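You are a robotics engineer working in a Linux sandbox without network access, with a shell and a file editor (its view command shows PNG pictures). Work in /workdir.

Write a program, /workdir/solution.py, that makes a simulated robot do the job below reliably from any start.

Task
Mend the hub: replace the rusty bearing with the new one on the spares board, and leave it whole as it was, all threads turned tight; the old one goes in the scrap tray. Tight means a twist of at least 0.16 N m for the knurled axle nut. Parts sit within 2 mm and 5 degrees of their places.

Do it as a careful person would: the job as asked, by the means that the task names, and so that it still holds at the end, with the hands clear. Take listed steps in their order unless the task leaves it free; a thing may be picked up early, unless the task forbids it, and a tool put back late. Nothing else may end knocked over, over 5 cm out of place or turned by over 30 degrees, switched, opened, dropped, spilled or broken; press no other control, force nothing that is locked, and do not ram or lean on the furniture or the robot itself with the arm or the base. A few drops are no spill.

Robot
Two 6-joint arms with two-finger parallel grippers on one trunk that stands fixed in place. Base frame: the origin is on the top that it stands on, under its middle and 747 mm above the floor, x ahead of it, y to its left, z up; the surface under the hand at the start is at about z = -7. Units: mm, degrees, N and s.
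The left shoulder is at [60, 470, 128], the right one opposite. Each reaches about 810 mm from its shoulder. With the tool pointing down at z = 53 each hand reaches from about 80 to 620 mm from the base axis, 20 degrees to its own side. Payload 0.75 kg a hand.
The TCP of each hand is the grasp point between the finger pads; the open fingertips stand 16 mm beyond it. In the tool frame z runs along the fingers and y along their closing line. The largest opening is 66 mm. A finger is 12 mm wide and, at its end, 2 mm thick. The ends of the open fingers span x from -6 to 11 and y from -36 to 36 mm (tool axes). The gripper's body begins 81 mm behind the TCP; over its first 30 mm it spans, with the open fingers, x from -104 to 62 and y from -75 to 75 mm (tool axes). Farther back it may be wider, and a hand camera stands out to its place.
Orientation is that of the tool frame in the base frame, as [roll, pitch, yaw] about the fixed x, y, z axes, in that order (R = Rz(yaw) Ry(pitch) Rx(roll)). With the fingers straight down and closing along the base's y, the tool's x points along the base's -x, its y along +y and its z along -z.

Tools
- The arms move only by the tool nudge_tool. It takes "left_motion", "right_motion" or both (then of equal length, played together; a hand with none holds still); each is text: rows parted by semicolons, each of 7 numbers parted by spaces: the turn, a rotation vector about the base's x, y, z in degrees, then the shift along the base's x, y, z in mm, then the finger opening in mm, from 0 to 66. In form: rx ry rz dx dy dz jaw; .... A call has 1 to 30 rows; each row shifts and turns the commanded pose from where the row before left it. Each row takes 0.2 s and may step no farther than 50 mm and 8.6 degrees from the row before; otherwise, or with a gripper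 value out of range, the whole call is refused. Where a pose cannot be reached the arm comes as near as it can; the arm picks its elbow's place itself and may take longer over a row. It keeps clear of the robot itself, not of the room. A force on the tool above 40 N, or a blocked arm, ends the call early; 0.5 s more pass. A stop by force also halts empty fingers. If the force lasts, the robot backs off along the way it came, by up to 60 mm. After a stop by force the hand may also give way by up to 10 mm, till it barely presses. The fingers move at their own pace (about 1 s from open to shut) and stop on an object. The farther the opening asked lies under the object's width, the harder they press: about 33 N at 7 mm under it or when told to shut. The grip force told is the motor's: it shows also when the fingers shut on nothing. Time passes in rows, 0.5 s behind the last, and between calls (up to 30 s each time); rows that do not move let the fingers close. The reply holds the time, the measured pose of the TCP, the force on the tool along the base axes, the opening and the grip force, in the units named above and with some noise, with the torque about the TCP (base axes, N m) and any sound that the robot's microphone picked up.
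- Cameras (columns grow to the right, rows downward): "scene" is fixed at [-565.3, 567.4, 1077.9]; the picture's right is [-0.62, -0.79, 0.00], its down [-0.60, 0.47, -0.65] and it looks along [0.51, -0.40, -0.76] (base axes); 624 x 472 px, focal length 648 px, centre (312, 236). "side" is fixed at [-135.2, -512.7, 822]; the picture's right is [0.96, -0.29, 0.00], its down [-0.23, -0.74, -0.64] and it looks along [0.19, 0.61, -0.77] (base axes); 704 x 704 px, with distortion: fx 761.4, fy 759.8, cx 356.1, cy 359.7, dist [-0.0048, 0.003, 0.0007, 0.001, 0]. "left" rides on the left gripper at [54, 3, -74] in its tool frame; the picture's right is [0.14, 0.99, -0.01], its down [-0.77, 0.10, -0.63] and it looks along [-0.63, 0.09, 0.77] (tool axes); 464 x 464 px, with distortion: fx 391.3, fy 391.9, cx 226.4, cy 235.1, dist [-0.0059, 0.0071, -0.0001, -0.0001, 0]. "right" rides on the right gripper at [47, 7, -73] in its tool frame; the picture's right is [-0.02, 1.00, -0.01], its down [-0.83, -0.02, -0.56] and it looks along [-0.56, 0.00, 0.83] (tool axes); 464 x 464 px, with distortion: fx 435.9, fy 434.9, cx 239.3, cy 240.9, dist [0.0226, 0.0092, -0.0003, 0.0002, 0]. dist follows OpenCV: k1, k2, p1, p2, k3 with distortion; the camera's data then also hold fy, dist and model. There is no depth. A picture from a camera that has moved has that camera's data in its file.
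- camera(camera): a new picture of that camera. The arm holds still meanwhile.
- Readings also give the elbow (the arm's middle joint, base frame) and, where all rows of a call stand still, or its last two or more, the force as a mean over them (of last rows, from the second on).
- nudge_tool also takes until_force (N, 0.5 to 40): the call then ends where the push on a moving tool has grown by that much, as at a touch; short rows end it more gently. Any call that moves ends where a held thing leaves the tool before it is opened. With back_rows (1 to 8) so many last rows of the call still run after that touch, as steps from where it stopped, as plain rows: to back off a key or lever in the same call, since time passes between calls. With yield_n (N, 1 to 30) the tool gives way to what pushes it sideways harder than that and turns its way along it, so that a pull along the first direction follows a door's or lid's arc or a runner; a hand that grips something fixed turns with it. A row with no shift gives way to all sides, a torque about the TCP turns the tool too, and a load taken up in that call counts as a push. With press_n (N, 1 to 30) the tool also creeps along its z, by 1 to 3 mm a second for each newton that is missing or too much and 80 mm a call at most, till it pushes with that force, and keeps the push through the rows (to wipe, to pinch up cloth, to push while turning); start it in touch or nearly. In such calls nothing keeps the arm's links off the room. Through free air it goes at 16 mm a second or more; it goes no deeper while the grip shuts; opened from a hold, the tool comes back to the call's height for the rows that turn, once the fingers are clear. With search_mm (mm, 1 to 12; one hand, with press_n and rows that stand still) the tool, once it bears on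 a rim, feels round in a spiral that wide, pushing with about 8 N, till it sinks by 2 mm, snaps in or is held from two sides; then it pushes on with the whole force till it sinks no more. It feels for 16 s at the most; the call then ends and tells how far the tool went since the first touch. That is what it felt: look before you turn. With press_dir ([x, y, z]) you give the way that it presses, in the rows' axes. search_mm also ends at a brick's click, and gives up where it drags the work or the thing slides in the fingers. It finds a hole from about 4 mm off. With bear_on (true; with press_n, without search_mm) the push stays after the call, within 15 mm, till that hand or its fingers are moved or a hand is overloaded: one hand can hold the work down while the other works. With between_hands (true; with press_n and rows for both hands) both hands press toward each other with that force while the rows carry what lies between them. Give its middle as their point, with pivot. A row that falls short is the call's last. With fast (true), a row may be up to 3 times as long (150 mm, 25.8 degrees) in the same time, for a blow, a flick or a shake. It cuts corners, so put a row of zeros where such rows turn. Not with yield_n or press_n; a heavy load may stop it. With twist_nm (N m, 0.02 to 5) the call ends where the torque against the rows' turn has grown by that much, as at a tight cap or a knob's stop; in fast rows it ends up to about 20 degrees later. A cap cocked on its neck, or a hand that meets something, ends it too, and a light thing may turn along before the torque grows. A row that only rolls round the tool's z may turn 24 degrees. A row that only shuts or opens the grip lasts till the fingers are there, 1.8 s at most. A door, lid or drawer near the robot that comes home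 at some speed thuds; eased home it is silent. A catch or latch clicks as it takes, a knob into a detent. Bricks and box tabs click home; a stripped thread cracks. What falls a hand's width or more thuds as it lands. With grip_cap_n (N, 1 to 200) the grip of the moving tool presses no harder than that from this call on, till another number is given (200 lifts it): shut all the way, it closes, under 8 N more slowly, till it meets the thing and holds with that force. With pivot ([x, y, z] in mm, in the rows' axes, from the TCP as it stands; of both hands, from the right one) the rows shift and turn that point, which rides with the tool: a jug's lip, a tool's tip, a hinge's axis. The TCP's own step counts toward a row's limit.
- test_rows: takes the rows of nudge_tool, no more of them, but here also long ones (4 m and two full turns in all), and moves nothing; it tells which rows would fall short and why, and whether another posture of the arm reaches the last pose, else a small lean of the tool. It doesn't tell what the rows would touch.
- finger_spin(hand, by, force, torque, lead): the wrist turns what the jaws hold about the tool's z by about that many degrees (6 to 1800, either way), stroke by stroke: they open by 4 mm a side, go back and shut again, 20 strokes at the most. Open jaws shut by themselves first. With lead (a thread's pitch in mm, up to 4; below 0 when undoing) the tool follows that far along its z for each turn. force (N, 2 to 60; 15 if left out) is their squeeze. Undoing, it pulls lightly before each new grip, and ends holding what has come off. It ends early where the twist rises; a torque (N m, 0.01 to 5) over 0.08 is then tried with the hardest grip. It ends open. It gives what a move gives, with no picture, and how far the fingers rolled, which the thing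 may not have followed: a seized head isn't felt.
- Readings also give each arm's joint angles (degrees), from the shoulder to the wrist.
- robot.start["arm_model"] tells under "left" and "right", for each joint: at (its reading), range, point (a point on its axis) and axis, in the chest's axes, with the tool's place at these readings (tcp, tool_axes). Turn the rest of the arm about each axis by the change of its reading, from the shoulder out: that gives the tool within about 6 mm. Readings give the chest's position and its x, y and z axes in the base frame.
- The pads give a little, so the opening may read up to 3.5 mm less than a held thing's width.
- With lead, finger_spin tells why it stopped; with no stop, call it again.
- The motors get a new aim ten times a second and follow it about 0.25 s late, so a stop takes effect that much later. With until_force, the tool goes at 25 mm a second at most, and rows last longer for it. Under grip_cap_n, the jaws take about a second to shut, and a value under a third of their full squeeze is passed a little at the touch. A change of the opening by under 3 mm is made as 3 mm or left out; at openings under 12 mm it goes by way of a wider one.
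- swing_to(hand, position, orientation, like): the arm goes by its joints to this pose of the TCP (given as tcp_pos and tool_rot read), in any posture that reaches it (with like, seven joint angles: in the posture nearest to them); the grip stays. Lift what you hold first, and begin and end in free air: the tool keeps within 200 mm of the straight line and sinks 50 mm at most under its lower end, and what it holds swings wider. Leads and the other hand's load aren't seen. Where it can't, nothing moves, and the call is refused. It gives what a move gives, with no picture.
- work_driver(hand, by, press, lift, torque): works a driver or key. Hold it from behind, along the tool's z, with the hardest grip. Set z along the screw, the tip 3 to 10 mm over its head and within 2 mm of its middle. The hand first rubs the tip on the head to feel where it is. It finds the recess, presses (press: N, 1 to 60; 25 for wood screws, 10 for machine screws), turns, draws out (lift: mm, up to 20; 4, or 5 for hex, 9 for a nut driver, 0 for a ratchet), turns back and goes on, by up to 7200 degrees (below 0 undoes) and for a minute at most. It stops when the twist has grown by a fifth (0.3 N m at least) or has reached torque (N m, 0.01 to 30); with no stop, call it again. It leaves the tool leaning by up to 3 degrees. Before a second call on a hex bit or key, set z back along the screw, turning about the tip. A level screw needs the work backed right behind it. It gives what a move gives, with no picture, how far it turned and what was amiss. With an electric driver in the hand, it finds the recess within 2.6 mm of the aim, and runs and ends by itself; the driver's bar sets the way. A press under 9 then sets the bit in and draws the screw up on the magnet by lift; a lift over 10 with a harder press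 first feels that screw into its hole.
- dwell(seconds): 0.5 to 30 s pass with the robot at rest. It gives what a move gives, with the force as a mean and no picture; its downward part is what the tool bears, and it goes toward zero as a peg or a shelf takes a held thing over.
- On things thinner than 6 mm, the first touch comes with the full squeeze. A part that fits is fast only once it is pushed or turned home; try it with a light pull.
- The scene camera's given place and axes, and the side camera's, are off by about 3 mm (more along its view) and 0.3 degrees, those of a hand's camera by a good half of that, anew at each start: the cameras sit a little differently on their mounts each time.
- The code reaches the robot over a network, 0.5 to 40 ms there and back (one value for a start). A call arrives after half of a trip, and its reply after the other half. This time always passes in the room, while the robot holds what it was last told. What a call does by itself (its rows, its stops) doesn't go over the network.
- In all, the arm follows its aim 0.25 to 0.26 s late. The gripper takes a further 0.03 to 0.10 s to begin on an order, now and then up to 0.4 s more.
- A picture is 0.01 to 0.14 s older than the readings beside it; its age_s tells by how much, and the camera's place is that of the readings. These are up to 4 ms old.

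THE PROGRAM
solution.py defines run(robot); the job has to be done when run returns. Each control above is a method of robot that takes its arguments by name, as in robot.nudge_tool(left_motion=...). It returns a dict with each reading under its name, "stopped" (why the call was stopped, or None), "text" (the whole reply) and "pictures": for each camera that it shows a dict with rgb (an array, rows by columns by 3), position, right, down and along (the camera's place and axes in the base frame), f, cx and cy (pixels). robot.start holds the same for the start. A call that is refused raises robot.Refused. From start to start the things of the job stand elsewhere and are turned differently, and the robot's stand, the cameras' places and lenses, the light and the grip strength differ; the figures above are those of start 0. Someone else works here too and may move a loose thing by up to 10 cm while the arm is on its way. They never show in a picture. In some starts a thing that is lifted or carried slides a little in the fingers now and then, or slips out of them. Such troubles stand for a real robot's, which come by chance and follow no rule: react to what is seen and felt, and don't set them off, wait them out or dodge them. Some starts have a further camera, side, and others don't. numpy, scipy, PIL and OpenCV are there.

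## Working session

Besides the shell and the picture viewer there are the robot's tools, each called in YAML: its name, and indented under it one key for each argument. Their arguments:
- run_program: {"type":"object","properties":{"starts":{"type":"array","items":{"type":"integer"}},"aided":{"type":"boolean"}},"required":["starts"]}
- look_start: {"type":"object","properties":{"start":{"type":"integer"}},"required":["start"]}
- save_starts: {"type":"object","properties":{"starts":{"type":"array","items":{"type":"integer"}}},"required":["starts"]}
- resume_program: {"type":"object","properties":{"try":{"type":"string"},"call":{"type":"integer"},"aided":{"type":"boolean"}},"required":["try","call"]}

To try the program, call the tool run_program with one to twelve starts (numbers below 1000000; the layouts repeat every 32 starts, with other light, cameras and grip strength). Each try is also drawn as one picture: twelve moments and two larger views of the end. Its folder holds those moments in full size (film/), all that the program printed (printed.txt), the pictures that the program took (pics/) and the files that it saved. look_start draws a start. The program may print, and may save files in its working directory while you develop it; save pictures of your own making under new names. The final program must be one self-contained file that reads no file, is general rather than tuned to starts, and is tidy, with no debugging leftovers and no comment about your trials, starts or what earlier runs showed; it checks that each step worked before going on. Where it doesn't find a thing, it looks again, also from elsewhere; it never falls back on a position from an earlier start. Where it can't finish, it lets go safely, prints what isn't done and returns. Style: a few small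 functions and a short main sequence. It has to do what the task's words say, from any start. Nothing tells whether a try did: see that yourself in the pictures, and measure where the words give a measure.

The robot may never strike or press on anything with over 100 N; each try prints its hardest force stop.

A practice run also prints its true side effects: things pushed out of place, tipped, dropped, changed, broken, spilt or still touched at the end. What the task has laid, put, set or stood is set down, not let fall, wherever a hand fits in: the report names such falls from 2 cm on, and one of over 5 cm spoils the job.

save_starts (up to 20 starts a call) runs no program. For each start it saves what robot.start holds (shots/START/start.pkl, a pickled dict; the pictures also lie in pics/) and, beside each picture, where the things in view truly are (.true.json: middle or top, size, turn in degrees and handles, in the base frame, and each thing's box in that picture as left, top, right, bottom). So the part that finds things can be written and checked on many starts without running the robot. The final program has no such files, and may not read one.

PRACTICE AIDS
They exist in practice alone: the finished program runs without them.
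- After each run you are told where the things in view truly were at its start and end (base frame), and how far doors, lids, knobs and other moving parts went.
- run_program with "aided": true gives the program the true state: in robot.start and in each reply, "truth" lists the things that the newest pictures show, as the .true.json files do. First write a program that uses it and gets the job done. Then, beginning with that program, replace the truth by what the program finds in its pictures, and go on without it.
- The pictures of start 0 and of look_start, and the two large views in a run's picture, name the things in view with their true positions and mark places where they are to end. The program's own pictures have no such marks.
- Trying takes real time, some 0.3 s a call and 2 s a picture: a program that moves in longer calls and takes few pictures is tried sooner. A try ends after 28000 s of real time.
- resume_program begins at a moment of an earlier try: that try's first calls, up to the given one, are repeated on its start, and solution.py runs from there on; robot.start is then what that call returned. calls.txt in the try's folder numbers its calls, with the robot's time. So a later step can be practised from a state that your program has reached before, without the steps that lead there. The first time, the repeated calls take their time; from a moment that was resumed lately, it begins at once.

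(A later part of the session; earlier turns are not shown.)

```bash
cd /workdir && python3 -c "
import json
for i in range(16):
    print('==',i)
    seen=set()
    for c in ['scene','side','left','right']:
        d=json.load(open(f'shots/{i}/pics/000_{c}.true.json'))
        items=d if isinstance(d,list) else d.get('things',d)
        for t in items:
            s=str({k:v for k,v in t.items() if k!='box'})
            if s not in seen:
                seen.add(s); print('  ',s)
" | cut -c1-220 | head -190
```

```text
== 0
   {'name': 'axle stand', 'centre': [124.0, -10.0, 66.0], 'size': [119.0, 89.0, 147.0], 'yaw': -114.0, 'tilt': 0, 'foot_top_z': [-7.0, 139.0]}
   {'name': 'bearing', 'centre': [26.0, -232.0, 6.0], 'size': [32.0, 31.0, 10.0], 'yaw': -92.0, 'tilt': 0, 'foot_top_z': [1.0, 11.0]}
   {'name': 'hub shell', 'centre': [124.0, -10.0, 78.0], 'size': [55.0, 55.0, 63.0], 'yaw': -114.0, 'tilt': 0, 'foot_top_z': [46.0, 109.0]}
   {'name': 'bearing', 'centre': [124.0, -10.0, 110.0], 'size': [32.0, 31.0, 10.0], 'yaw': -114.0, 'tilt': 0, 'foot_top_z': [105.0, 115.0]}
   {'name': 'dust cap', 'centre': [124.0, -10.0, 122.0], 'size': [34.0, 34.0, 13.0], 'yaw': -114.0, 'tilt': 0, 'foot_top_z': [115.0, 128.0]}
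   {'name': 'knurled axle nut', 'centre': [124.0, -10.0, 138.0], 'size': [27.0, 25.0, 12.0], 'yaw': 176.0, 'tilt': 0, 'foot_top_z': [132.0, 144.0]}
   {'name': 'scrap tray', 'top': [31.0, 247.0, -4.0], 'size': [89.0, 103.0], 'yaw': 138.0}
   {'name': 'hub leaflet', 'centre': [358.0, -44.0, 125.0], 'size': [420.0, 193.0, 265.0], 'yaw': -74.0, 'tilt': 0, 'foot_top_z': [-7.0, 258.0]}
   {'name': 'orange t-shirt', 'centre': [358.0, 458.0, 25.0], 'corners': [[241.0, 414.0, 5.0], [332.0, 349.0, -2.0], [458.0, 525.0, -3.0], [365.0, 561.0, 3.0]], 'top_z': 101.0, 'own_corners': [[348.0, 544.0, -6.0], [362.
   {'name': 'scrap tray', 'centre': [31.0, 247.0, 3.0], 'size': [99.0, 112.0, 21.0], 'yaw': -42.0, 'tilt': 0, 'foot_top_z': [-7.0, 13.0]}
   {'name': 'spares board', 'centre': [49.0, -253.0, -3.0], 'size': [79.0, 79.0, 8.0], 'yaw': -74.0, 'tilt': 0, 'foot_top_z': [-7.0, 1.0]}
== 1
   {'name': 'axle stand', 'centre': [188.0, 82.0, 68.0], 'size': [116.0, 87.0, 143.0], 'yaw': -145.0, 'tilt': 0, 'foot_top_z': [-4.0, 140.0]}
   {'name': 'hub shell', 'centre': [188.0, 82.0, 79.0], 'size': [54.0, 54.0, 62.0], 'yaw': -145.0, 'tilt': 0, 'foot_top_z': [49.0, 110.0]}
   {'name': 'bearing', 'centre': [67.0, -260.0, 9.0], 'size': [31.0, 30.0, 10.0], 'yaw': 52.0, 'tilt': 0, 'foot_top_z': [5.0, 14.0]}
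   {'name': 'dust cap', 'centre': [188.0, 82.0, 122.0], 'size': [33.0, 33.0, 13.0], 'yaw': -145.0, 'tilt': 0, 'foot_top_z': [116.0, 129.0]}
   {'name': 'knurled axle nut', 'centre': [188.0, 82.0, 136.0], 'size': [26.0, 25.0, 12.0], 'yaw': 67.0, 'tilt': 0, 'foot_top_z': [130.0, 142.0]}
   {'name': 'rusty bearing', 'centre': [188.0, 82.0, 111.0], 'size': [31.0, 30.0, 10.0], 'yaw': -145.0, 'tilt': 0, 'foot_top_z': [106.0, 116.0]}
   {'name': 'scrap tray', 'top': [180.0, 251.0, 0.0], 'size': [84.0, 110.0], 'yaw': 84.0}
   {'name': 'hub leaflet', 'centre': [397.0, -95.0, 129.0], 'size': [420.0, 193.0, 265.0], 'yaw': -89.0, 'tilt': 0, 'foot_top_z': [-4.0, 262.0]}
   {'name': 'scrap tray', 'centre': [180.0, 251.0, 7.0], 'size': [94.0, 120.0, 22.0], 'yaw': -96.0, 'tilt': 0, 'foot_top_z': [-4.0, 18.0]}
   {'name': 'orange t-shirt', 'centre': [525.0, 384.0, 29.0], 'corners': [[401.0, 365.0, 9.0], [478.0, 283.0, 2.0], [636.0, 430.0, 0.0], [552.0, 484.0, 7.0]], 'top_z': 105.0, 'own_corners': [[532.0, 470.0, -2.0], [531.0,
   {'name': 'spares board', 'centre': [37.0, -245.0, 1.0], 'size': [78.0, 78.0, 8.0], 'yaw': -66.0, 'tilt': 0, 'foot_top_z': [-4.0, 5.0]}
== 2
   {'name': 'axle stand', 'centre': [181.0, -166.0, 67.0], 'size': [111.0, 84.0, 138.0], 'yaw': -102.0, 'tilt': 0, 'foot_top_z': [-2.0, 136.0]}
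   {'name': 'bearing', 'centre': [181.0, -310.0, 11.0], 'size': [30.0, 29.0, 9.0], 'yaw': 158.0, 'tilt': 0, 'foot_top_z': [6.0, 16.0]}
   {'name': 'hub shell', 'centre': [181.0, -166.0, 78.0], 'size': [52.0, 52.0, 59.0], 'yaw': -102.0, 'tilt': 0, 'foot_top_z': [48.0, 108.0]}
   {'name': 'bearing', 'centre': [181.0, -166.0, 109.0], 'size': [30.0, 29.0, 9.0], 'yaw': -102.0, 'tilt': 0, 'foot_top_z': [104.0, 114.0]}
   {'name': 'dust cap', 'centre': [181.0, -166.0, 120.0], 'size': [32.0, 32.0, 12.0], 'yaw': -102.0, 'tilt': 0, 'foot_top_z': [113.0, 126.0]}
   {'name': 'knurled axle nut', 'centre': [181.0, -166.0, 132.0], 'size': [25.0, 24.0, 11.0], 'yaw': -102.0, 'tilt': 0, 'foot_top_z': [126.0, 137.0]}
   {'name': 'scrap tray', 'top': [88.0, 135.0, 2.0], 'size': [89.0, 105.0], 'yaw': 100.0}
   {'name': 'orange t-shirt', 'centre': [295.0, 445.0, 30.0], 'corners': [[197.0, 367.0, 11.0], [304.0, 333.0, 4.0], [370.0, 540.0, 2.0], [270.0, 545.0, 9.0]], 'top_z': 107.0, 'own_corners': [[259.0, 523.0, 0.0], [297.0,
   {'name': 'spares board', 'centre': [217.0, -305.0, 2.0], 'size': [79.0, 79.0, 8.0], 'yaw': -55.0, 'tilt': 0, 'foot_top_z': [-2.0, 6.0]}
== 3
   {'name': 'axle stand', 'centre': [148.0, -17.0, 72.0], 'size': [126.0, 95.0, 156.0], 'yaw': -107.0, 'tilt': 0, 'foot_top_z': [-6.0, 150.0]}
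   {'name': 'bearing', 'centre': [126.0, -285.0, -1.0], 'size': [34.0, 33.0, 11.0], 'yaw': -73.0, 'tilt': 0, 'foot_top_z': [-6.0, 4.0]}
   {'name': 'hub shell', 'centre': [148.0, -17.0, 84.0], 'size': [59.0, 59.0, 67.0], 'yaw': -107.0, 'tilt': 0, 'foot_top_z': [50.0, 118.0]}
   {'name': 'bearing', 'centre': [148.0, -17.0, 119.0], 'size': [34.0, 33.0, 11.0], 'yaw': -107.0, 'tilt': 0, 'foot_top_z': [114.0, 124.0]}
   {'name': 'dust cap', 'centre': [148.0, -17.0, 131.0], 'size': [36.0, 36.0, 14.0], 'yaw': -107.0, 'tilt': 0, 'foot_top_z': [124.0, 138.0]}
   {'name': 'knurled axle nut', 'centre': [148.0, -17.0, 147.0], 'size': [28.0, 27.0, 13.0], 'yaw': -99.0, 'tilt': 0, 'foot_top_z': [140.0, 153.0]}
   {'name': 'scrap tray', 'top': [90.0, 241.0, -2.0], 'size': [84.0, 102.0], 'yaw': 91.0}
   {'name': 'hub leaflet', 'centre': [381.0, -22.0, 126.0], 'size': [420.0, 193.0, 265.0], 'yaw': -91.0, 'tilt': 0, 'foot_top_z': [-6.0, 259.0]}
   {'name': 'orange t-shirt', 'centre': [441.0, 346.0, 26.0], 'corners': [[318.0, 324.0, 6.0], [396.0, 244.0, -1.0], [552.0, 394.0, -2.0], [467.0, 446.0, 4.0]], 'top_z': 102.0, 'own_corners': [[447.0, 432.0, -5.0], [447.
   {'name': 'scrap tray', 'centre': [90.0, 241.0, 4.0], 'size': [93.0, 112.0, 22.0], 'yaw': -89.0, 'tilt': 0, 'foot_top_z': [-6.0, 15.0]}
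== 4
   {'name': 'axle stand', 'centre': [128.0, -162.0, 73.0], 'size': [129.0, 97.0, 160.0], 'yaw': -11.0, 'tilt': 0, 'foot_top_z': [-7.0, 153.0]}
   {'name': 'bearing', 'centre': [147.0, -337.0, 7.0], 'size': [34.0, 34.0, 11.0], 'yaw': 35.0, 'tilt': 0, 'foot_top_z': [2.0, 13.0]}
   {'name': 'hub shell', 'centre': [128.0, -162.0, 86.0], 'size': [60.0, 60.0, 69.0], 'yaw': -11.0, 'tilt': 0, 'foot_top_z': [52.0, 120.0]}
   {'name': 'bearing', 'centre': [128.0, -162.0, 122.0], 'size': [34.0, 34.0, 11.0], 'yaw': -11.0, 'tilt': 0, 'foot_top_z': [116.0, 127.0]}
   {'name': 'dust cap', 'centre': [128.0, -162.0, 134.0], 'size': [37.0, 37.0, 14.0], 'yaw': -11.0, 'tilt': 0, 'foot_top_z': [127.0, 141.0]}
   {'name': 'knurled axle nut', 'centre': [128.0, -162.0, 152.0], 'size': [29.0, 28.0, 13.0], 'yaw': 68.0, 'tilt': 0, 'foot_top_z': [146.0, 159.0]}
   {'name': 'scrap tray', 'top': [114.0, 152.0, -3.0], 'size': [89.0, 106.0], 'yaw': 50.0}
   {'name': 'orange t-shirt', 'centre': [398.0, 435.0, 26.0], 'corners': [[285.0, 380.0, 6.0], [383.0, 324.0, -1.0], [491.0, 511.0, -3.0], [395.0, 538.0, 4.0]], 'top_z': 102.0, 'own_corners': [[379.0, 519.0, -5.0], [401.
   {'name': 'spares board', 'centre': [157.0, -305.0, -2.0], 'size': [79.0, 79.0, 9.0], 'yaw': -72.0, 'tilt': 0, 'foot_top_z': [-7.0, 2.0]}
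   {'name': 'hub leaflet', 'centre': [419.0, -3.0, 126.0], 'size': [420.0, 193.0, 265.0], 'yaw': -77.0, 'tilt': 0, 'foot_top_z': [-7.0, 259.0]}
== 5
   {'name': 'axle stand', 'centre': [147.0, 40.0, 75.0], 'size': [123.0, 93.0, 153.0], 'yaw': -103.0, 'tilt': 0, 'foot_top_z': [-2.0, 151.0]}
   {'name': 'bearing', 'centre': [12.0, -276.0, 3.0], 'size': [33.0, 32.0, 10.0], 'yaw': -176.0, 'tilt': 0, 'foot_top_z': [-2.0, 9.0]}
   {'name': 'hub shell', 'centre': [147.0, 40.0, 87.0], 'size': [58.0, 58.0, 66.0], 'yaw': -103.0, 'tilt': 0, 'foot_top_z': [54.0, 119.0]}
   {'name': 'bearing', 'centre': [147.0, 40.0, 121.0], 'size': [33.0, 32.0, 10.0], 'yaw': -103.0, 'tilt': 0, 'foot_top_z': [116.0, 126.0]}
   {'name': 'dust cap', 'centre': [147.0, 40.0, 132.0], 'size': [35.0, 35.0, 13.0], 'yaw': -103.0, 'tilt': 0, 'foot_top_z': [126.0, 139.0]}
   {'name': 'knurled axle nut', 'centre': [147.0, 40.0, 147.0], 'size': [28.0, 26.0, 12.0], 'yaw': -178.0, 'tilt': 0, 'foot_top_z': [141.0, 153.0]}
   {'name': 'scrap tray', 'top': [88.0, 210.0, 2.0], 'size': [85.0, 108.0], 'yaw': 89.0}
   {'name': 'orange t-shirt', 'centre': [448.0, 411.0, 30.0], 'corners': [[325.0, 386.0, 11.0], [406.0, 308.0, 4.0], [557.0, 463.0, 2.0], [470.0, 512.0, 9.0]], 'top_z': 107.0, 'own_corners': [[451.0, 498.0, 0.0], [453.0,
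   {'name': 'hub leaflet', 'centre': [389.0, 37.0, 131.0], 'size': [420.0, 193.0, 265.0], 'yaw': -88.0, 'tilt': 0, 'foot_top_z': [-2.0, 264.0]}
   {'name': 'scrap tray', 'centre': [88.0, 210.0, 9.0], 'size': [94.0, 118.0, 20.0], 'yaw': -91.0, 'tilt': 0, 'foot_top_z': [-2.0, 19.0]}
   {'name': 'spares board', 'centre': [65.0, -305.0, 2.0], 'size': [75.0, 75.0, 8.0], 'yaw': -42.0, 'tilt': 0, 'foot_top_z': [-2.0, 7.0]}
== 6
   {'name': 'axle stand', 'centre': [178.0, -79.0, 79.0], 'size': [129.0, 97.0, 160.0], 'yaw': -111.0, 'tilt': 0, 'foot_top_z': [0.0, 159.0]}
   {'name': 'hub shell', 'centre': [178.0, -79.0, 92.0], 'size': [60.0, 60.0, 69.0], 'yaw': -111.0, 'tilt': 0, 'foot_top_z': [58.0, 126.0]}
   {'name': 'bearing', 'centre': [199.0, -321.0, 13.0], 'size': [34.0, 34.0, 11.0], 'yaw': 72.0, 'tilt': 0, 'foot_top_z': [7.0, 18.0]}
   {'name': 'dust cap', 'centre': [178.0, -79.0, 140.0], 'size': [37.0, 37.0, 14.0], 'yaw': -111.0, 'tilt': 0, 'foot_top_z': [133.0, 147.0]}
   {'name': 'knurled axle nut', 'centre': [178.0, -79.0, 157.0], 'size': [29.0, 27.0, 13.0], 'yaw': 128.0, 'tilt': 0, 'foot_top_z': [151.0, 163.0]}
   {'name': 'rusty bearing', 'centre': [178.0, -79.0, 127.0], 'size': [34.0, 34.0, 11.0], 'yaw': -111.0, 'tilt': 0, 'foot_top_z': [122.0, 133.0]}
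   {'name': 'scrap tray', 'top': [118.0, 199.0, 3.0], 'size': [87.0, 107.0], 'yaw': 58.0}
   {'name': 'orange t-shirt', 'centre': [438.0, 413.0, 32.0], 'corners': [[326.0, 356.0, 12.0], [425.0, 302.0, 5.0], [529.0, 492.0, 4.0], [432.0, 517.0, 10.0]], 'top_z': 108.0, 'own_corners': [[417.0, 497.0, 1.0], [441.0
   {'name': 'spares board', 'centre': [185.0, -297.0, 3.0], 'size': [74.0, 74.0, 8.0], 'yaw': -113.0, 'tilt': 0, 'foot_top_z': [0.0, 7.0]}
== 7
   {'name': 'axle stand', 'centre': [118.0, 0.0, 67.0], 'size': [118.0, 89.0, 146.0], 'yaw': -81.0, 'tilt': 0, 'foot_top_z': [-6.0, 140.0]}
   {'name': 'bearing', 'centre': [81.0, -286.0, -1.0], 'size': [31.0, 31.0, 10.0], 'yaw': -135.0, 'tilt': 0, 'foot_top_z': [-6.0, 4.0]}
   {'name': 'hub shell', 'centre': [118.0, 0.0, 78.0], 'size': [55.0, 55.0, 63.0], 'yaw': -81.0, 'tilt': 0, 'foot_top_z': [47.0, 110.0]}
   {'name': 'bearing', 'centre': [118.0, 0.0, 111.0], 'size': [31.0, 31.0, 10.0], 'yaw': -81.0, 'tilt': 0, 'foot_top_z': [106.0, 116.0]}
   {'name': 'dust cap', 'centre': [118.0, 0.0, 122.0], 'size': [33.0, 33.0, 13.0], 'yaw': -81.0, 'tilt': 0, 'foot_top_z': [116.0, 128.0]}
   {'name': 'knurled axle nut', 'centre': [118.0, 0.0, 136.0], 'size': [26.0, 25.0, 12.0], 'yaw': 151.0, 'tilt': 0, 'foot_top_z': [130.0, 142.0]}
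   {'name': 'scrap tray', 'top': [34.0, 216.0, -2.0], 'size': [89.0, 102.0], 'yaw': 80.0}
   {'name': 'hub leaflet', 'centre': [349.0, 53.0, 126.0], 'size': [420.0, 193.0, 265.0], 'yaw': -101.0, 'tilt': 0, 'foot_top_z': [-6.0, 259.0]}
   {'name': 'spares board', 'centre': [159.0, -197.0, -2.0], 'size': [78.0, 78.0, 8.0], 'yaw': -51.0, 'tilt': 0, 'foot_top_z': [-6.0, 2.0]}
   {'name': 'scrap tray', 'centre': [34.0, 216.0, 4.0], 'size': [99.0, 111.0, 21.0], 'yaw': -100.0, 'tilt': 0, 'foot_top_z': [-6.0, 15.0]}
   {'name': 'orange t-shirt', 'centre': [289.0, 510.0, 26.0], 'corners': [[182.0, 446.0, 6.0], [283.0, 399.0, 0.0], [375.0, 595.0, -2.0], [277.0, 613.0, 4.0]], 'top_z': 102.0, 'own_corners': [[263.0, 593.0, -5.0], [292.0
== 8
   {'name': 'axle stand', 'centre': [159.0, 177.0, 76.0], 'size': [126.0, 95.0, 156.0], 'yaw': 146.0, 'tilt': 0, 'foot_top_z': [-2.0, 155.0]}
   {'name': 'bearing', 'centre': [9.0, 315.0, 12.0], 'size': [34.0, 33.0, 11.0], 'yaw': 94.0, 'tilt': 0, 'foot_top_z': [7.0, 17.0]}
   {'name': 'hub shell', 'centre': [159.0, 177.0, 89.0], 'size': [59.0, 59.0, 67.0], 'yaw': 146.0, 'tilt': 0, 'foot_top_z': [55.0, 122.0]}
   {'name': 'bearing', 'centre': [159.0, 177.0, 124.0], 'size': [34.0, 33.0, 11.0], 'yaw': 146.0, 'tilt': 0, 'foot_top_z': [118.0, 129.0]}
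   {'name': 'dust cap', 'centre': [159.0, 177.0, 136.0], 'size': [36.0, 36.0, 14.0], 'yaw': 146.0, 'tilt': 0, 'foot_top_z': [129.0, 142.0]}
   {'name': 'knurled axle nut', 'centre': [159.0, 177.0, 152.0], 'size': [28.0, 27.0, 13.0], 'yaw': -22.0, 'tilt': 0, 'foot_top_z': [146.0, 158.0]}
   {'name': 'scrap tray', 'top': [73.0, -161.0, 2.0], 'size': [85.0, 110.0], 'yaw': -107.0}
   {'name': 'spares board', 'centre': [34.0, 309.0, 3.0], 'size': [75.0, 75.0, 9.0], 'yaw': 80.0, 'tilt': 0, 'foot_top_z': [-2.0, 7.0]}
== 9
   {'name': 'axle stand', 'centre': [167.0, 61.0, 75.0], 'size': [127.0, 95.0, 157.0], 'yaw': -94.0, 'tilt': 0, 'foot_top_z': [-4.0, 153.0]}
   {'name': 'bearing', 'centre': [40.0, -294.0, 1.0], 'size': [34.0, 33.0, 11.0], 'yaw': 20.0, 'tilt': 0, 'foot_top_z': [-4.0, 7.0]}
   {'name': 'hub shell', 'centre': [167.0, 61.0, 87.0], 'size': [59.0, 59.0, 67.0], 'yaw': -94.0, 'tilt': 0, 'foot_top_z': [53.0, 120.0]}
   {'name': 'bearing', 'centre': [167.0, 61.0, 122.0], 'size': [34.0, 33.0, 11.0], 'yaw': -94.0, 'tilt': 0, 'foot_top_z': [116.0, 127.0]}
   {'name': 'dust cap', 'centre': [167.0, 61.0, 134.0], 'size': [36.0, 36.0, 14.0], 'yaw': -94.0, 'tilt': 0, 'foot_top_z': [127.0, 141.0]}
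   {'name': 'knurled axle nut', 'centre': [167.0, 61.0, 150.0], 'size': [28.0, 27.0, 13.0], 'yaw': 16.0, 'tilt': 0, 'foot_top_z': [144.0, 156.0]}
   {'name': 'scrap tray', 'top': [90.0, 253.0, 0.0], 'size': [90.0, 105.0], 'yaw': 66.0}
   {'name': 'orange t-shirt', 'centre': [376.0, 450.0, 28.0], 'corners': [[260.0, 404.0, 8.0], [353.0, 341.0, 2.0], [476.0, 519.0, 0.0], [382.0, 553.0, 7.0]], 'top_z': 105.0, 'own_corners': [[365.0, 536.0, -2.0], [381.0,
   {'name': 'spares board', 'centre': [115.0, -250.0, 0.0], 'size': [85.0, 85.0, 9.0], 'yaw': -59.0, 'tilt': 0, 'foot_top_z': [-4.0, 5.0]}
== 10
   {'name': 'axle stand', 'centre': [208.0, -99.0, 71.0], 'size': [126.0, 95.0, 156.0], 'yaw': -67.0, 'tilt': 0, 'foot_top_z': [-7.0, 149.0]}
   {'name': 'hub shell', 'centre': [208.0, -99.0, 83.0], 'size': [59.0, 59.0, 67.0], 'yaw': -67.0, 'tilt': 0, 'foot_top_z': [50.0, 117.0]}
   {'name': 'bearing', 'centre': [174.0, -292.0, 6.0], 'size': [34.0, 33.0, 11.0], 'yaw': 74.0, 'tilt': 0, 'foot_top_z': [1.0, 11.0]}
   {'name': 'dust cap', 'centre': [208.0, -99.0, 130.0], 'size': [36.0, 36.0, 14.0], 'yaw': -67.0, 'tilt': 0, 'foot_top_z': [123.0, 137.0]}
   {'name': 'knurled axle nut', 'centre': [208.0, -99.0, 147.0], 'size': [28.0, 27.0, 13.0], 'yaw': -162.0, 'tilt': 0, 'foot_top_z': [141.0, 153.0]}
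   {'name': 'rusty bearing', 'centre': [208.0, -99.0, 118.0], 'size': [34.0, 33.0, 11.0], 'yaw': -67.0, 'tilt': 0, 'foot_top_z': [113.0, 123.0]}
   {'name': 'scrap tray', 'top': [59.0, 264.0, -3.0], 'size': [84.0, 107.0], 'yaw': 67.0}
   {'name': 'orange t-shirt', 'centre': [283.0, 512.0, 25.0], 'corners': [[181.0, 441.0, 5.0], [285.0, 401.0, -1.0], [363.0, 603.0, -3.0], [264.0, 614.0, 3.0]], 'top_z': 101.0, 'own_corners': [[252.0, 593.0, -6.0], [285.
   {'name': 'spares board', 'centre': [149.0, -263.0, -3.0], 'size': [85.0, 85.0, 8.0], 'yaw': -82.0, 'tilt': 0, 'foot_top_z': [-7.0, 1.0]}
   {'name': 'hub leaflet', 'centre': [389.0, 93.0, 125.0], 'size': [420.0, 193.0, 265.0], 'yaw': -74.0, 'tilt': 0, 'foot_top_z': [-7.0, 258.0]}
== 11
   {'name': 'axle stand', 'centre': [178.0, -152.0, 64.0], 'size': [111.0, 83.0, 137.0], 'yaw': -94.0, 'tilt': 0, 'foot_top_z': [-4.0, 133.0]}
   {'name': 'bearing', 'centre': [204.0, -359.0, 0.0], 'size': [30.0, 29.0, 9.0], 'yaw': -133.0, 'tilt': 0, 'foot_top_z': [-4.0, 5.0]}
   {'name': 'hub shell', 'centre': [178.0, -152.0, 75.0], 'size': [52.0, 52.0, 59.0], 'yaw': -94.0, 'tilt': 0, 'foot_top_z': [46.0, 105.0]}
   {'name': 'bearing', 'centre': [178.0, -152.0, 106.0], 'size': [30.0, 29.0, 9.0], 'yaw': -94.0, 'tilt': 0, 'foot_top_z': [101.0, 110.0]}
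   {'name': 'dust cap', 'centre': [178.0, -152.0, 116.0], 'size': [31.0, 31.0, 12.0], 'yaw': -94.0, 'tilt': 0, 'foot_top_z': [110.0, 122.0]}
   {'name': 'knurled axle nut', 'centre': [178.0, -152.0, 128.0], 'size': [25.0, 24.0, 11.0], 'yaw': -94.0, 'tilt': 0, 'foot_top_z': [123.0, 134.0]}
   {'name': 'scrap tray', 'top': [190.0, 161.0, -1.0], 'size': [84.0, 109.0], 'yaw': 53.0}
   {'name': 'orange t-shirt', 'centre': [433.0, 417.0, 28.0], 'corners': [[320.0, 363.0, 8.0], [416.0, 306.0, 2.0], [527.0, 492.0, 0.0], [431.0, 520.0, 6.0]], 'top_z': 104.0, 'own_corners': [[416.0, 501.0, -3.0], [437.0,
   {'name': 'spares board', 'centre': [146.0, -327.0, 0.0], 'size': [78.0, 78.0, 8.0], 'yaw': -34.0, 'tilt': 0, 'foot_top_z': [-4.0, 4.0]}
   {'name': 'hub leaflet', 'centre': [448.0, -78.0, 128.0], 'size': [420.0, 193.0, 265.0], 'yaw': -77.0, 'tilt': 0, 'foot_top_z': [-4.0, 261.0]}
== 12
   {'name': 'axle stand', 'centre': [205.0, -134.0, 67.0], 'size': [114.0, 85.0, 141.0], 'yaw': 95.0, 'tilt': 0, 'foot_top_z': [-4.0, 137.0]}
   {'name': 'hub shell', 'centre': [205.0, -134.0, 78.0], 'size': [53.0, 53.0, 61.0], 'yaw': 95.0, 'tilt': 0, 'foot_top_z': [48.0, 108.0]}
   {'name': 'bearing', 'centre': [103.0, 250.0, 9.0], 'size': [30.0, 30.0, 9.0], 'yaw': -104.0, 'tilt': 0, 'foot_top_z': [5.0, 14.0]}
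   {'name': 'dust cap', 'centre': [205.0, -134.0, 120.0], 'size': [32.0, 32.0, 12.0], 'yaw': 95.0, 'tilt': 0, 'foot_top_z': [114.0, 126.0]}
   {'name': 'knurled axle nut', 'centre': [205.0, -134.0, 133.0], 'size': [26.0, 24.0, 11.0], 'yaw': 95.0, 'tilt': 0, 'foot_top_z': [127.0, 138.0]}
   {'name': 'rusty bearing', 'centre': [205.0, -134.0, 109.0], 'size': [30.0, 30.0, 9.0], 'yaw': 95.0, 'tilt': 0, 'foot_top_z': [105.0, 114.0]}
   {'name': 'scrap tray', 'top': [14.0, -218.0, 0.0], 'size': [86.0, 104.0], 'yaw': -108.0}
   {'name': 'spares board', 'centre': [123.0, 258.0, 0.0], 'size': [85.0, 85.0, 8.0], 'yaw': 73.0, 'tilt': 0, 'foot_top_z': [-4.0, 5.0]}
== 13
   {'name': 'axle stand', 'centre': [132.0, 46.0, 72.0], 'size': [123.0, 92.0, 152.0], 'yaw': -53.0, 'tilt': 0, 'foot_top_z': [-4.0, 148.0]}
   {'name': 'hub shell', 'centre': [132.0, 46.0, 84.0], 'size': [57.0, 57.0, 65.0], 'yaw': -53.0, 'tilt': 0, 'foot_top_z': [52.0, 117.0]}
   {'name': 'bearing', 'centre': [209.0, -228.0, 10.0], 'size': [33.0, 32.0, 10.0], 'yaw': -138.0, 'tilt': 0, 'foot_top_z': [5.0, 15.0]}
   {'name': 'dust cap', 'centre': [132.0, 46.0, 130.0], 'size': [35.0, 35.0, 13.0], 'yaw': -53.0, 'tilt': 0, 'foot_top_z': [123.0, 136.0]}
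   {'name': 'knurled axle nut', 'centre': [132.0, 46.0, 146.0], 'size': [27.0, 26.0, 12.0], 'yaw': 165.0, 'tilt': 0, 'foot_top_z': [140.0, 152.0]}
   {'name': 'rusty bearing', 'centre': [132.0, 46.0, 118.0], 'size': [33.0, 32.0, 10.0], 'yaw': -53.0, 'tilt': 0, 'foot_top_z': [113.0, 123.0]}
   {'name': 'scrap tray', 'top': [144.0, 214.0, 0.0], 'size': [84.0, 105.0], 'yaw': 94.0}
   {'name': 'hub leaflet', 'centre': [494.0, 27.0, 129.0], 'size': [420.0, 193.0, 265.0], 'yaw': -93.0, 'tilt': 0, 'foot_top_z': [-4.0, 262.0]}
   {'name': 'scrap tray', 'centre': [144.0, 214.0, 7.0], 'size': [94.0, 115.0, 21.0], 'yaw': -86.0, 'tilt': 0, 'foot_top_z': [-4.0, 17.0]}
   {'name': 'spares board', 'centre': [193.0, -223.0, 1.0], 'size': [83.0, 83.0, 8.0], 'yaw': -77.0, 'tilt': 0, 'foot_top_z': [-4.0, 5.0]}
   {'name': 'orange t-shirt', 'centre': [412.0, 505.0, 29.0], 'corners': [[305.0, 440.0, 9.0], [407.0, 393.0, 2.0], [498.0, 590.0, 0.0], [399.0, 608.0, 7.0]], 'top_z': 105.0, 'own_corners': [[386.0, 587.0, -2.0], [415.0,
== 14
   {'name': 'axle stand', 'centre': [121.0, -66.0, 70.0], 'size': [116.0, 87.0, 143.0], 'yaw': -119.0, 'tilt': 0, 'foot_top_z': [-2.0, 141.0]}
   {'name': 'bearing', 'centre': [202.0, -278.0, 12.0], 'size': [31.0, 30.0, 10.0], 'yaw': 144.0, 'tilt': 0, 'foot_top_z': [7.0, 17.0]}
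   {'name': 'hub shell', 'centre': [121.0, -66.0, 81.0], 'size': [54.0, 54.0, 61.0], 'yaw': -119.0, 'tilt': 0, 'foot_top_z': [50.0, 112.0]}
   {'name': 'bearing', 'centre': [121.0, -66.0, 113.0], 'size': [31.0, 30.0, 10.0], 'yaw': -119.0, 'tilt': 0, 'foot_top_z': [108.0, 118.0]}
   {'name': 'dust cap', 'centre': [121.0, -66.0, 124.0], 'size': [33.0, 33.0, 13.0], 'yaw': -119.0, 'tilt': 0, 'foot_top_z': [118.0, 130.0]}
   {'name': 'knurled axle nut', 'centre': [121.0, -66.0, 139.0], 'size': [26.0, 25.0, 12.0], 'yaw': 65.0, 'tilt': 0, 'foot_top_z': [133.0, 145.0]}
   {'name': 'rusty bearing', 'centre': [121.0, -66.0, 49.0], 'size': [31.0, 30.0, 10.0], 'yaw': -119.0, 'tilt': 0, 'foot_top_z': [45.0, 54.0]}
   {'name': 'scrap tray', 'top': [266.0, 227.0, 2.0], 'size': [87.0, 103.0], 'yaw': 71.0}
   {'name': 'hub leaflet', 'centre': [461.0, -107.0, 131.0], 'size': [420.0, 193.0, 265.0], 'yaw': -96.0, 'tilt': 0, 'foot_top_z': [-2.0, 264.0]}
   {'name': 'spares board', 'centre': [214.0, -267.0, 3.0], 'size': [75.0, 75.0, 8.0], 'yaw': -73.0, 'tilt': 0, 'foot_top_z': [-2.0, 7.0]}
   {'name': 'scrap tray', 'centre': [266.0, 227.0, 9.0], 'size': [97.0, 112.0, 21.0], 'yaw': -109.0, 'tilt': 0, 'foot_top_z': [-2.0, 19.0]}
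== 15
   {'name': 'axle stand', 'centre': [158.0, 18.0, 78.0], 'size': [126.0, 95.0, 156.0], 'yaw': -106.0, 'tilt': 0, 'foot_top_z': [-1.0, 156.0]}
   {'name': 'hub shell', 'centre': [158.0, 18.0, 90.0], 'size': [59.0, 59.0, 67.0], 'yaw': -106.0, 'tilt': 0, 'foot_top_z': [56.0, 123.0]}
   {'name': 'bearing', 'centre': [180.0, -187.0, 5.0], 'size': [34.0, 33.0, 11.0], 'yaw': -122.0, 'tilt': 0, 'foot_top_z': [-1.0, 10.0]}
   {'name': 'dust cap', 'centre': [158.0, 18.0, 137.0], 'size': [36.0, 36.0, 14.0], 'yaw': -106.0, 'tilt': 0, 'foot_top_z': [130.0, 144.0]}
   {'name': 'knurled axle nut', 'centre': [158.0, 18.0, 153.0], 'size': [28.0, 27.0, 13.0], 'yaw': -31.0, 'tilt': 0, 'foot_top_z': [146.0, 159.0]}
   {'name': 'rusty bearing', 'centre': [158.0, 18.0, 125.0], 'size': [34.0, 33.0, 11.0], 'yaw': -106.0, 'tilt': 0, 'foot_top_z': [119.0, 130.0]}
   {'name': 'scrap tray', 'top': [219.0, 226.0, 3.0], 'size': [83.0, 106.0], 'yaw': 37.0}
   {'name': 'hub leaflet', 'centre': [479.0, -57.0, 132.0], 'size': [420.0, 193.0, 265.0], 'yaw': -103.0, 'tilt': 0, 'foot_top_z': [-1.0, 265.0]}
   {'name': 'scrap tray', 'centre': [219.0, 226.0, 10.0], 'size': [92.0, 115.0, 21.0], 'yaw': -143.0, 'tilt': 0, 'foot_top_z': [-1.0, 20.0]}
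   {'name': 'spares board', 'centre': [241.0, -286.0, 3.0], 'size': [84.0, 84.0, 8.0], 'yaw': -94.0, 'tilt': 0, 'foot_top_z': [-1.0, 7.0]}
   {'name': 'orange t-shirt', 'centre': [487.0, 486.0, 32.0], 'corners': [[372.0, 437.0, 12.0], [466.0, 376.0, 5.0], [585.0, 557.0, 3.0], [490.0, 589.0, 10.0]], 'top_z': 108.0, 'own_corners': [[474.0, 571.0, 1.0], [492.0
```

save_starts:
  starts: [16,17,18,19,20,21,22,23,24,25,26,27,28,29,30,31]

```text
shots/16: start.pkl, pics/000_scene.true.json, pics/000_right.true.json, pics/000_left.true.json, pics/000_side.true.json
shots/17: start.pkl, pics/000_scene.true.json, pics/000_right.true.json, pics/000_left.true.json, pics/000_side.true.json
shots/18: start.pkl, pics/000_scene.true.json, pics/000_right.true.json, pics/000_left.true.json, pics/000_side.true.json
shots/19: start.pkl, pics/000_scene.true.json, pics/000_right.true.json, pics/000_left.true.json, pics/000_side.true.json
shots/20: start.pkl, pics/000_scene.true.json, pics/000_right.true.json, pics/000_left.true.json, pics/000_side.true.json
shots/21: start.pkl, pics/000_scene.true.json, pics/000_right.true.json, pics/000_left.true.json, pics/000_side.true.json
shots/22: start.pkl, pics/000_scene.true.json, pics/000_right.true.json, pics/000_left.true.json, pics/000_side.true.json
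shots/23: start.pkl, pics/000_scene.true.json, pics/000_right.true.json, pics/000_left.true.json, pics/000_side.true.json
shots/24: start.pkl, pics/000_scene.true.json, pics/000_right.true.json, pics/000_left.true.json, pics/000_side.true.json
shots/25: start.pkl, pics/000_scene.true.json, pics/000_right.true.json, pics/000_left.true.json, pics/000_side.true.json
shots/26: start.pkl, pics/000_scene.true.json, pics/000_right.true.json, pics/000_left.true.json, pics/000_side.true.json
shots/27: start.pkl, pics/000_scene.true.json, pics/000_right.true.json, pics/000_left.true.json, pics/000_side.true.json
shots/28: start.pkl, pics/000_scene.true.json, pics/000_right.true.json, pics/000_left.true.json, pics/000_side.true.json
shots/29: start.pkl, pics/000_scene.true.json, pics/000_right.true.json, pics/000_left.true.json, pics/000_side.true.json
shots/30: start.pkl, pics/000_scene.true.json, pics/000_right.true.json, pics/000_left.true.json, pics/000_side.true.json
shots/31: start.pkl, pics/000_scene.true.json, pics/000_right.true.json, pics/000_left.true.json, pics/000_side.true.json
```

```bash
cd /workdir && mkdir -p tmp && python3 -c "
import cv2, numpy as np
ims=[cv2.imread(f'shots/{i}/pics/000_scene.png') for i in range(1,13)]
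rows=[np.hstack(ims[i:i+3]) for i in range(0,12,3)]
cv2.imwrite('tmp/m1.png',np.vstack(rows))
"
```

```text
(no output)
```

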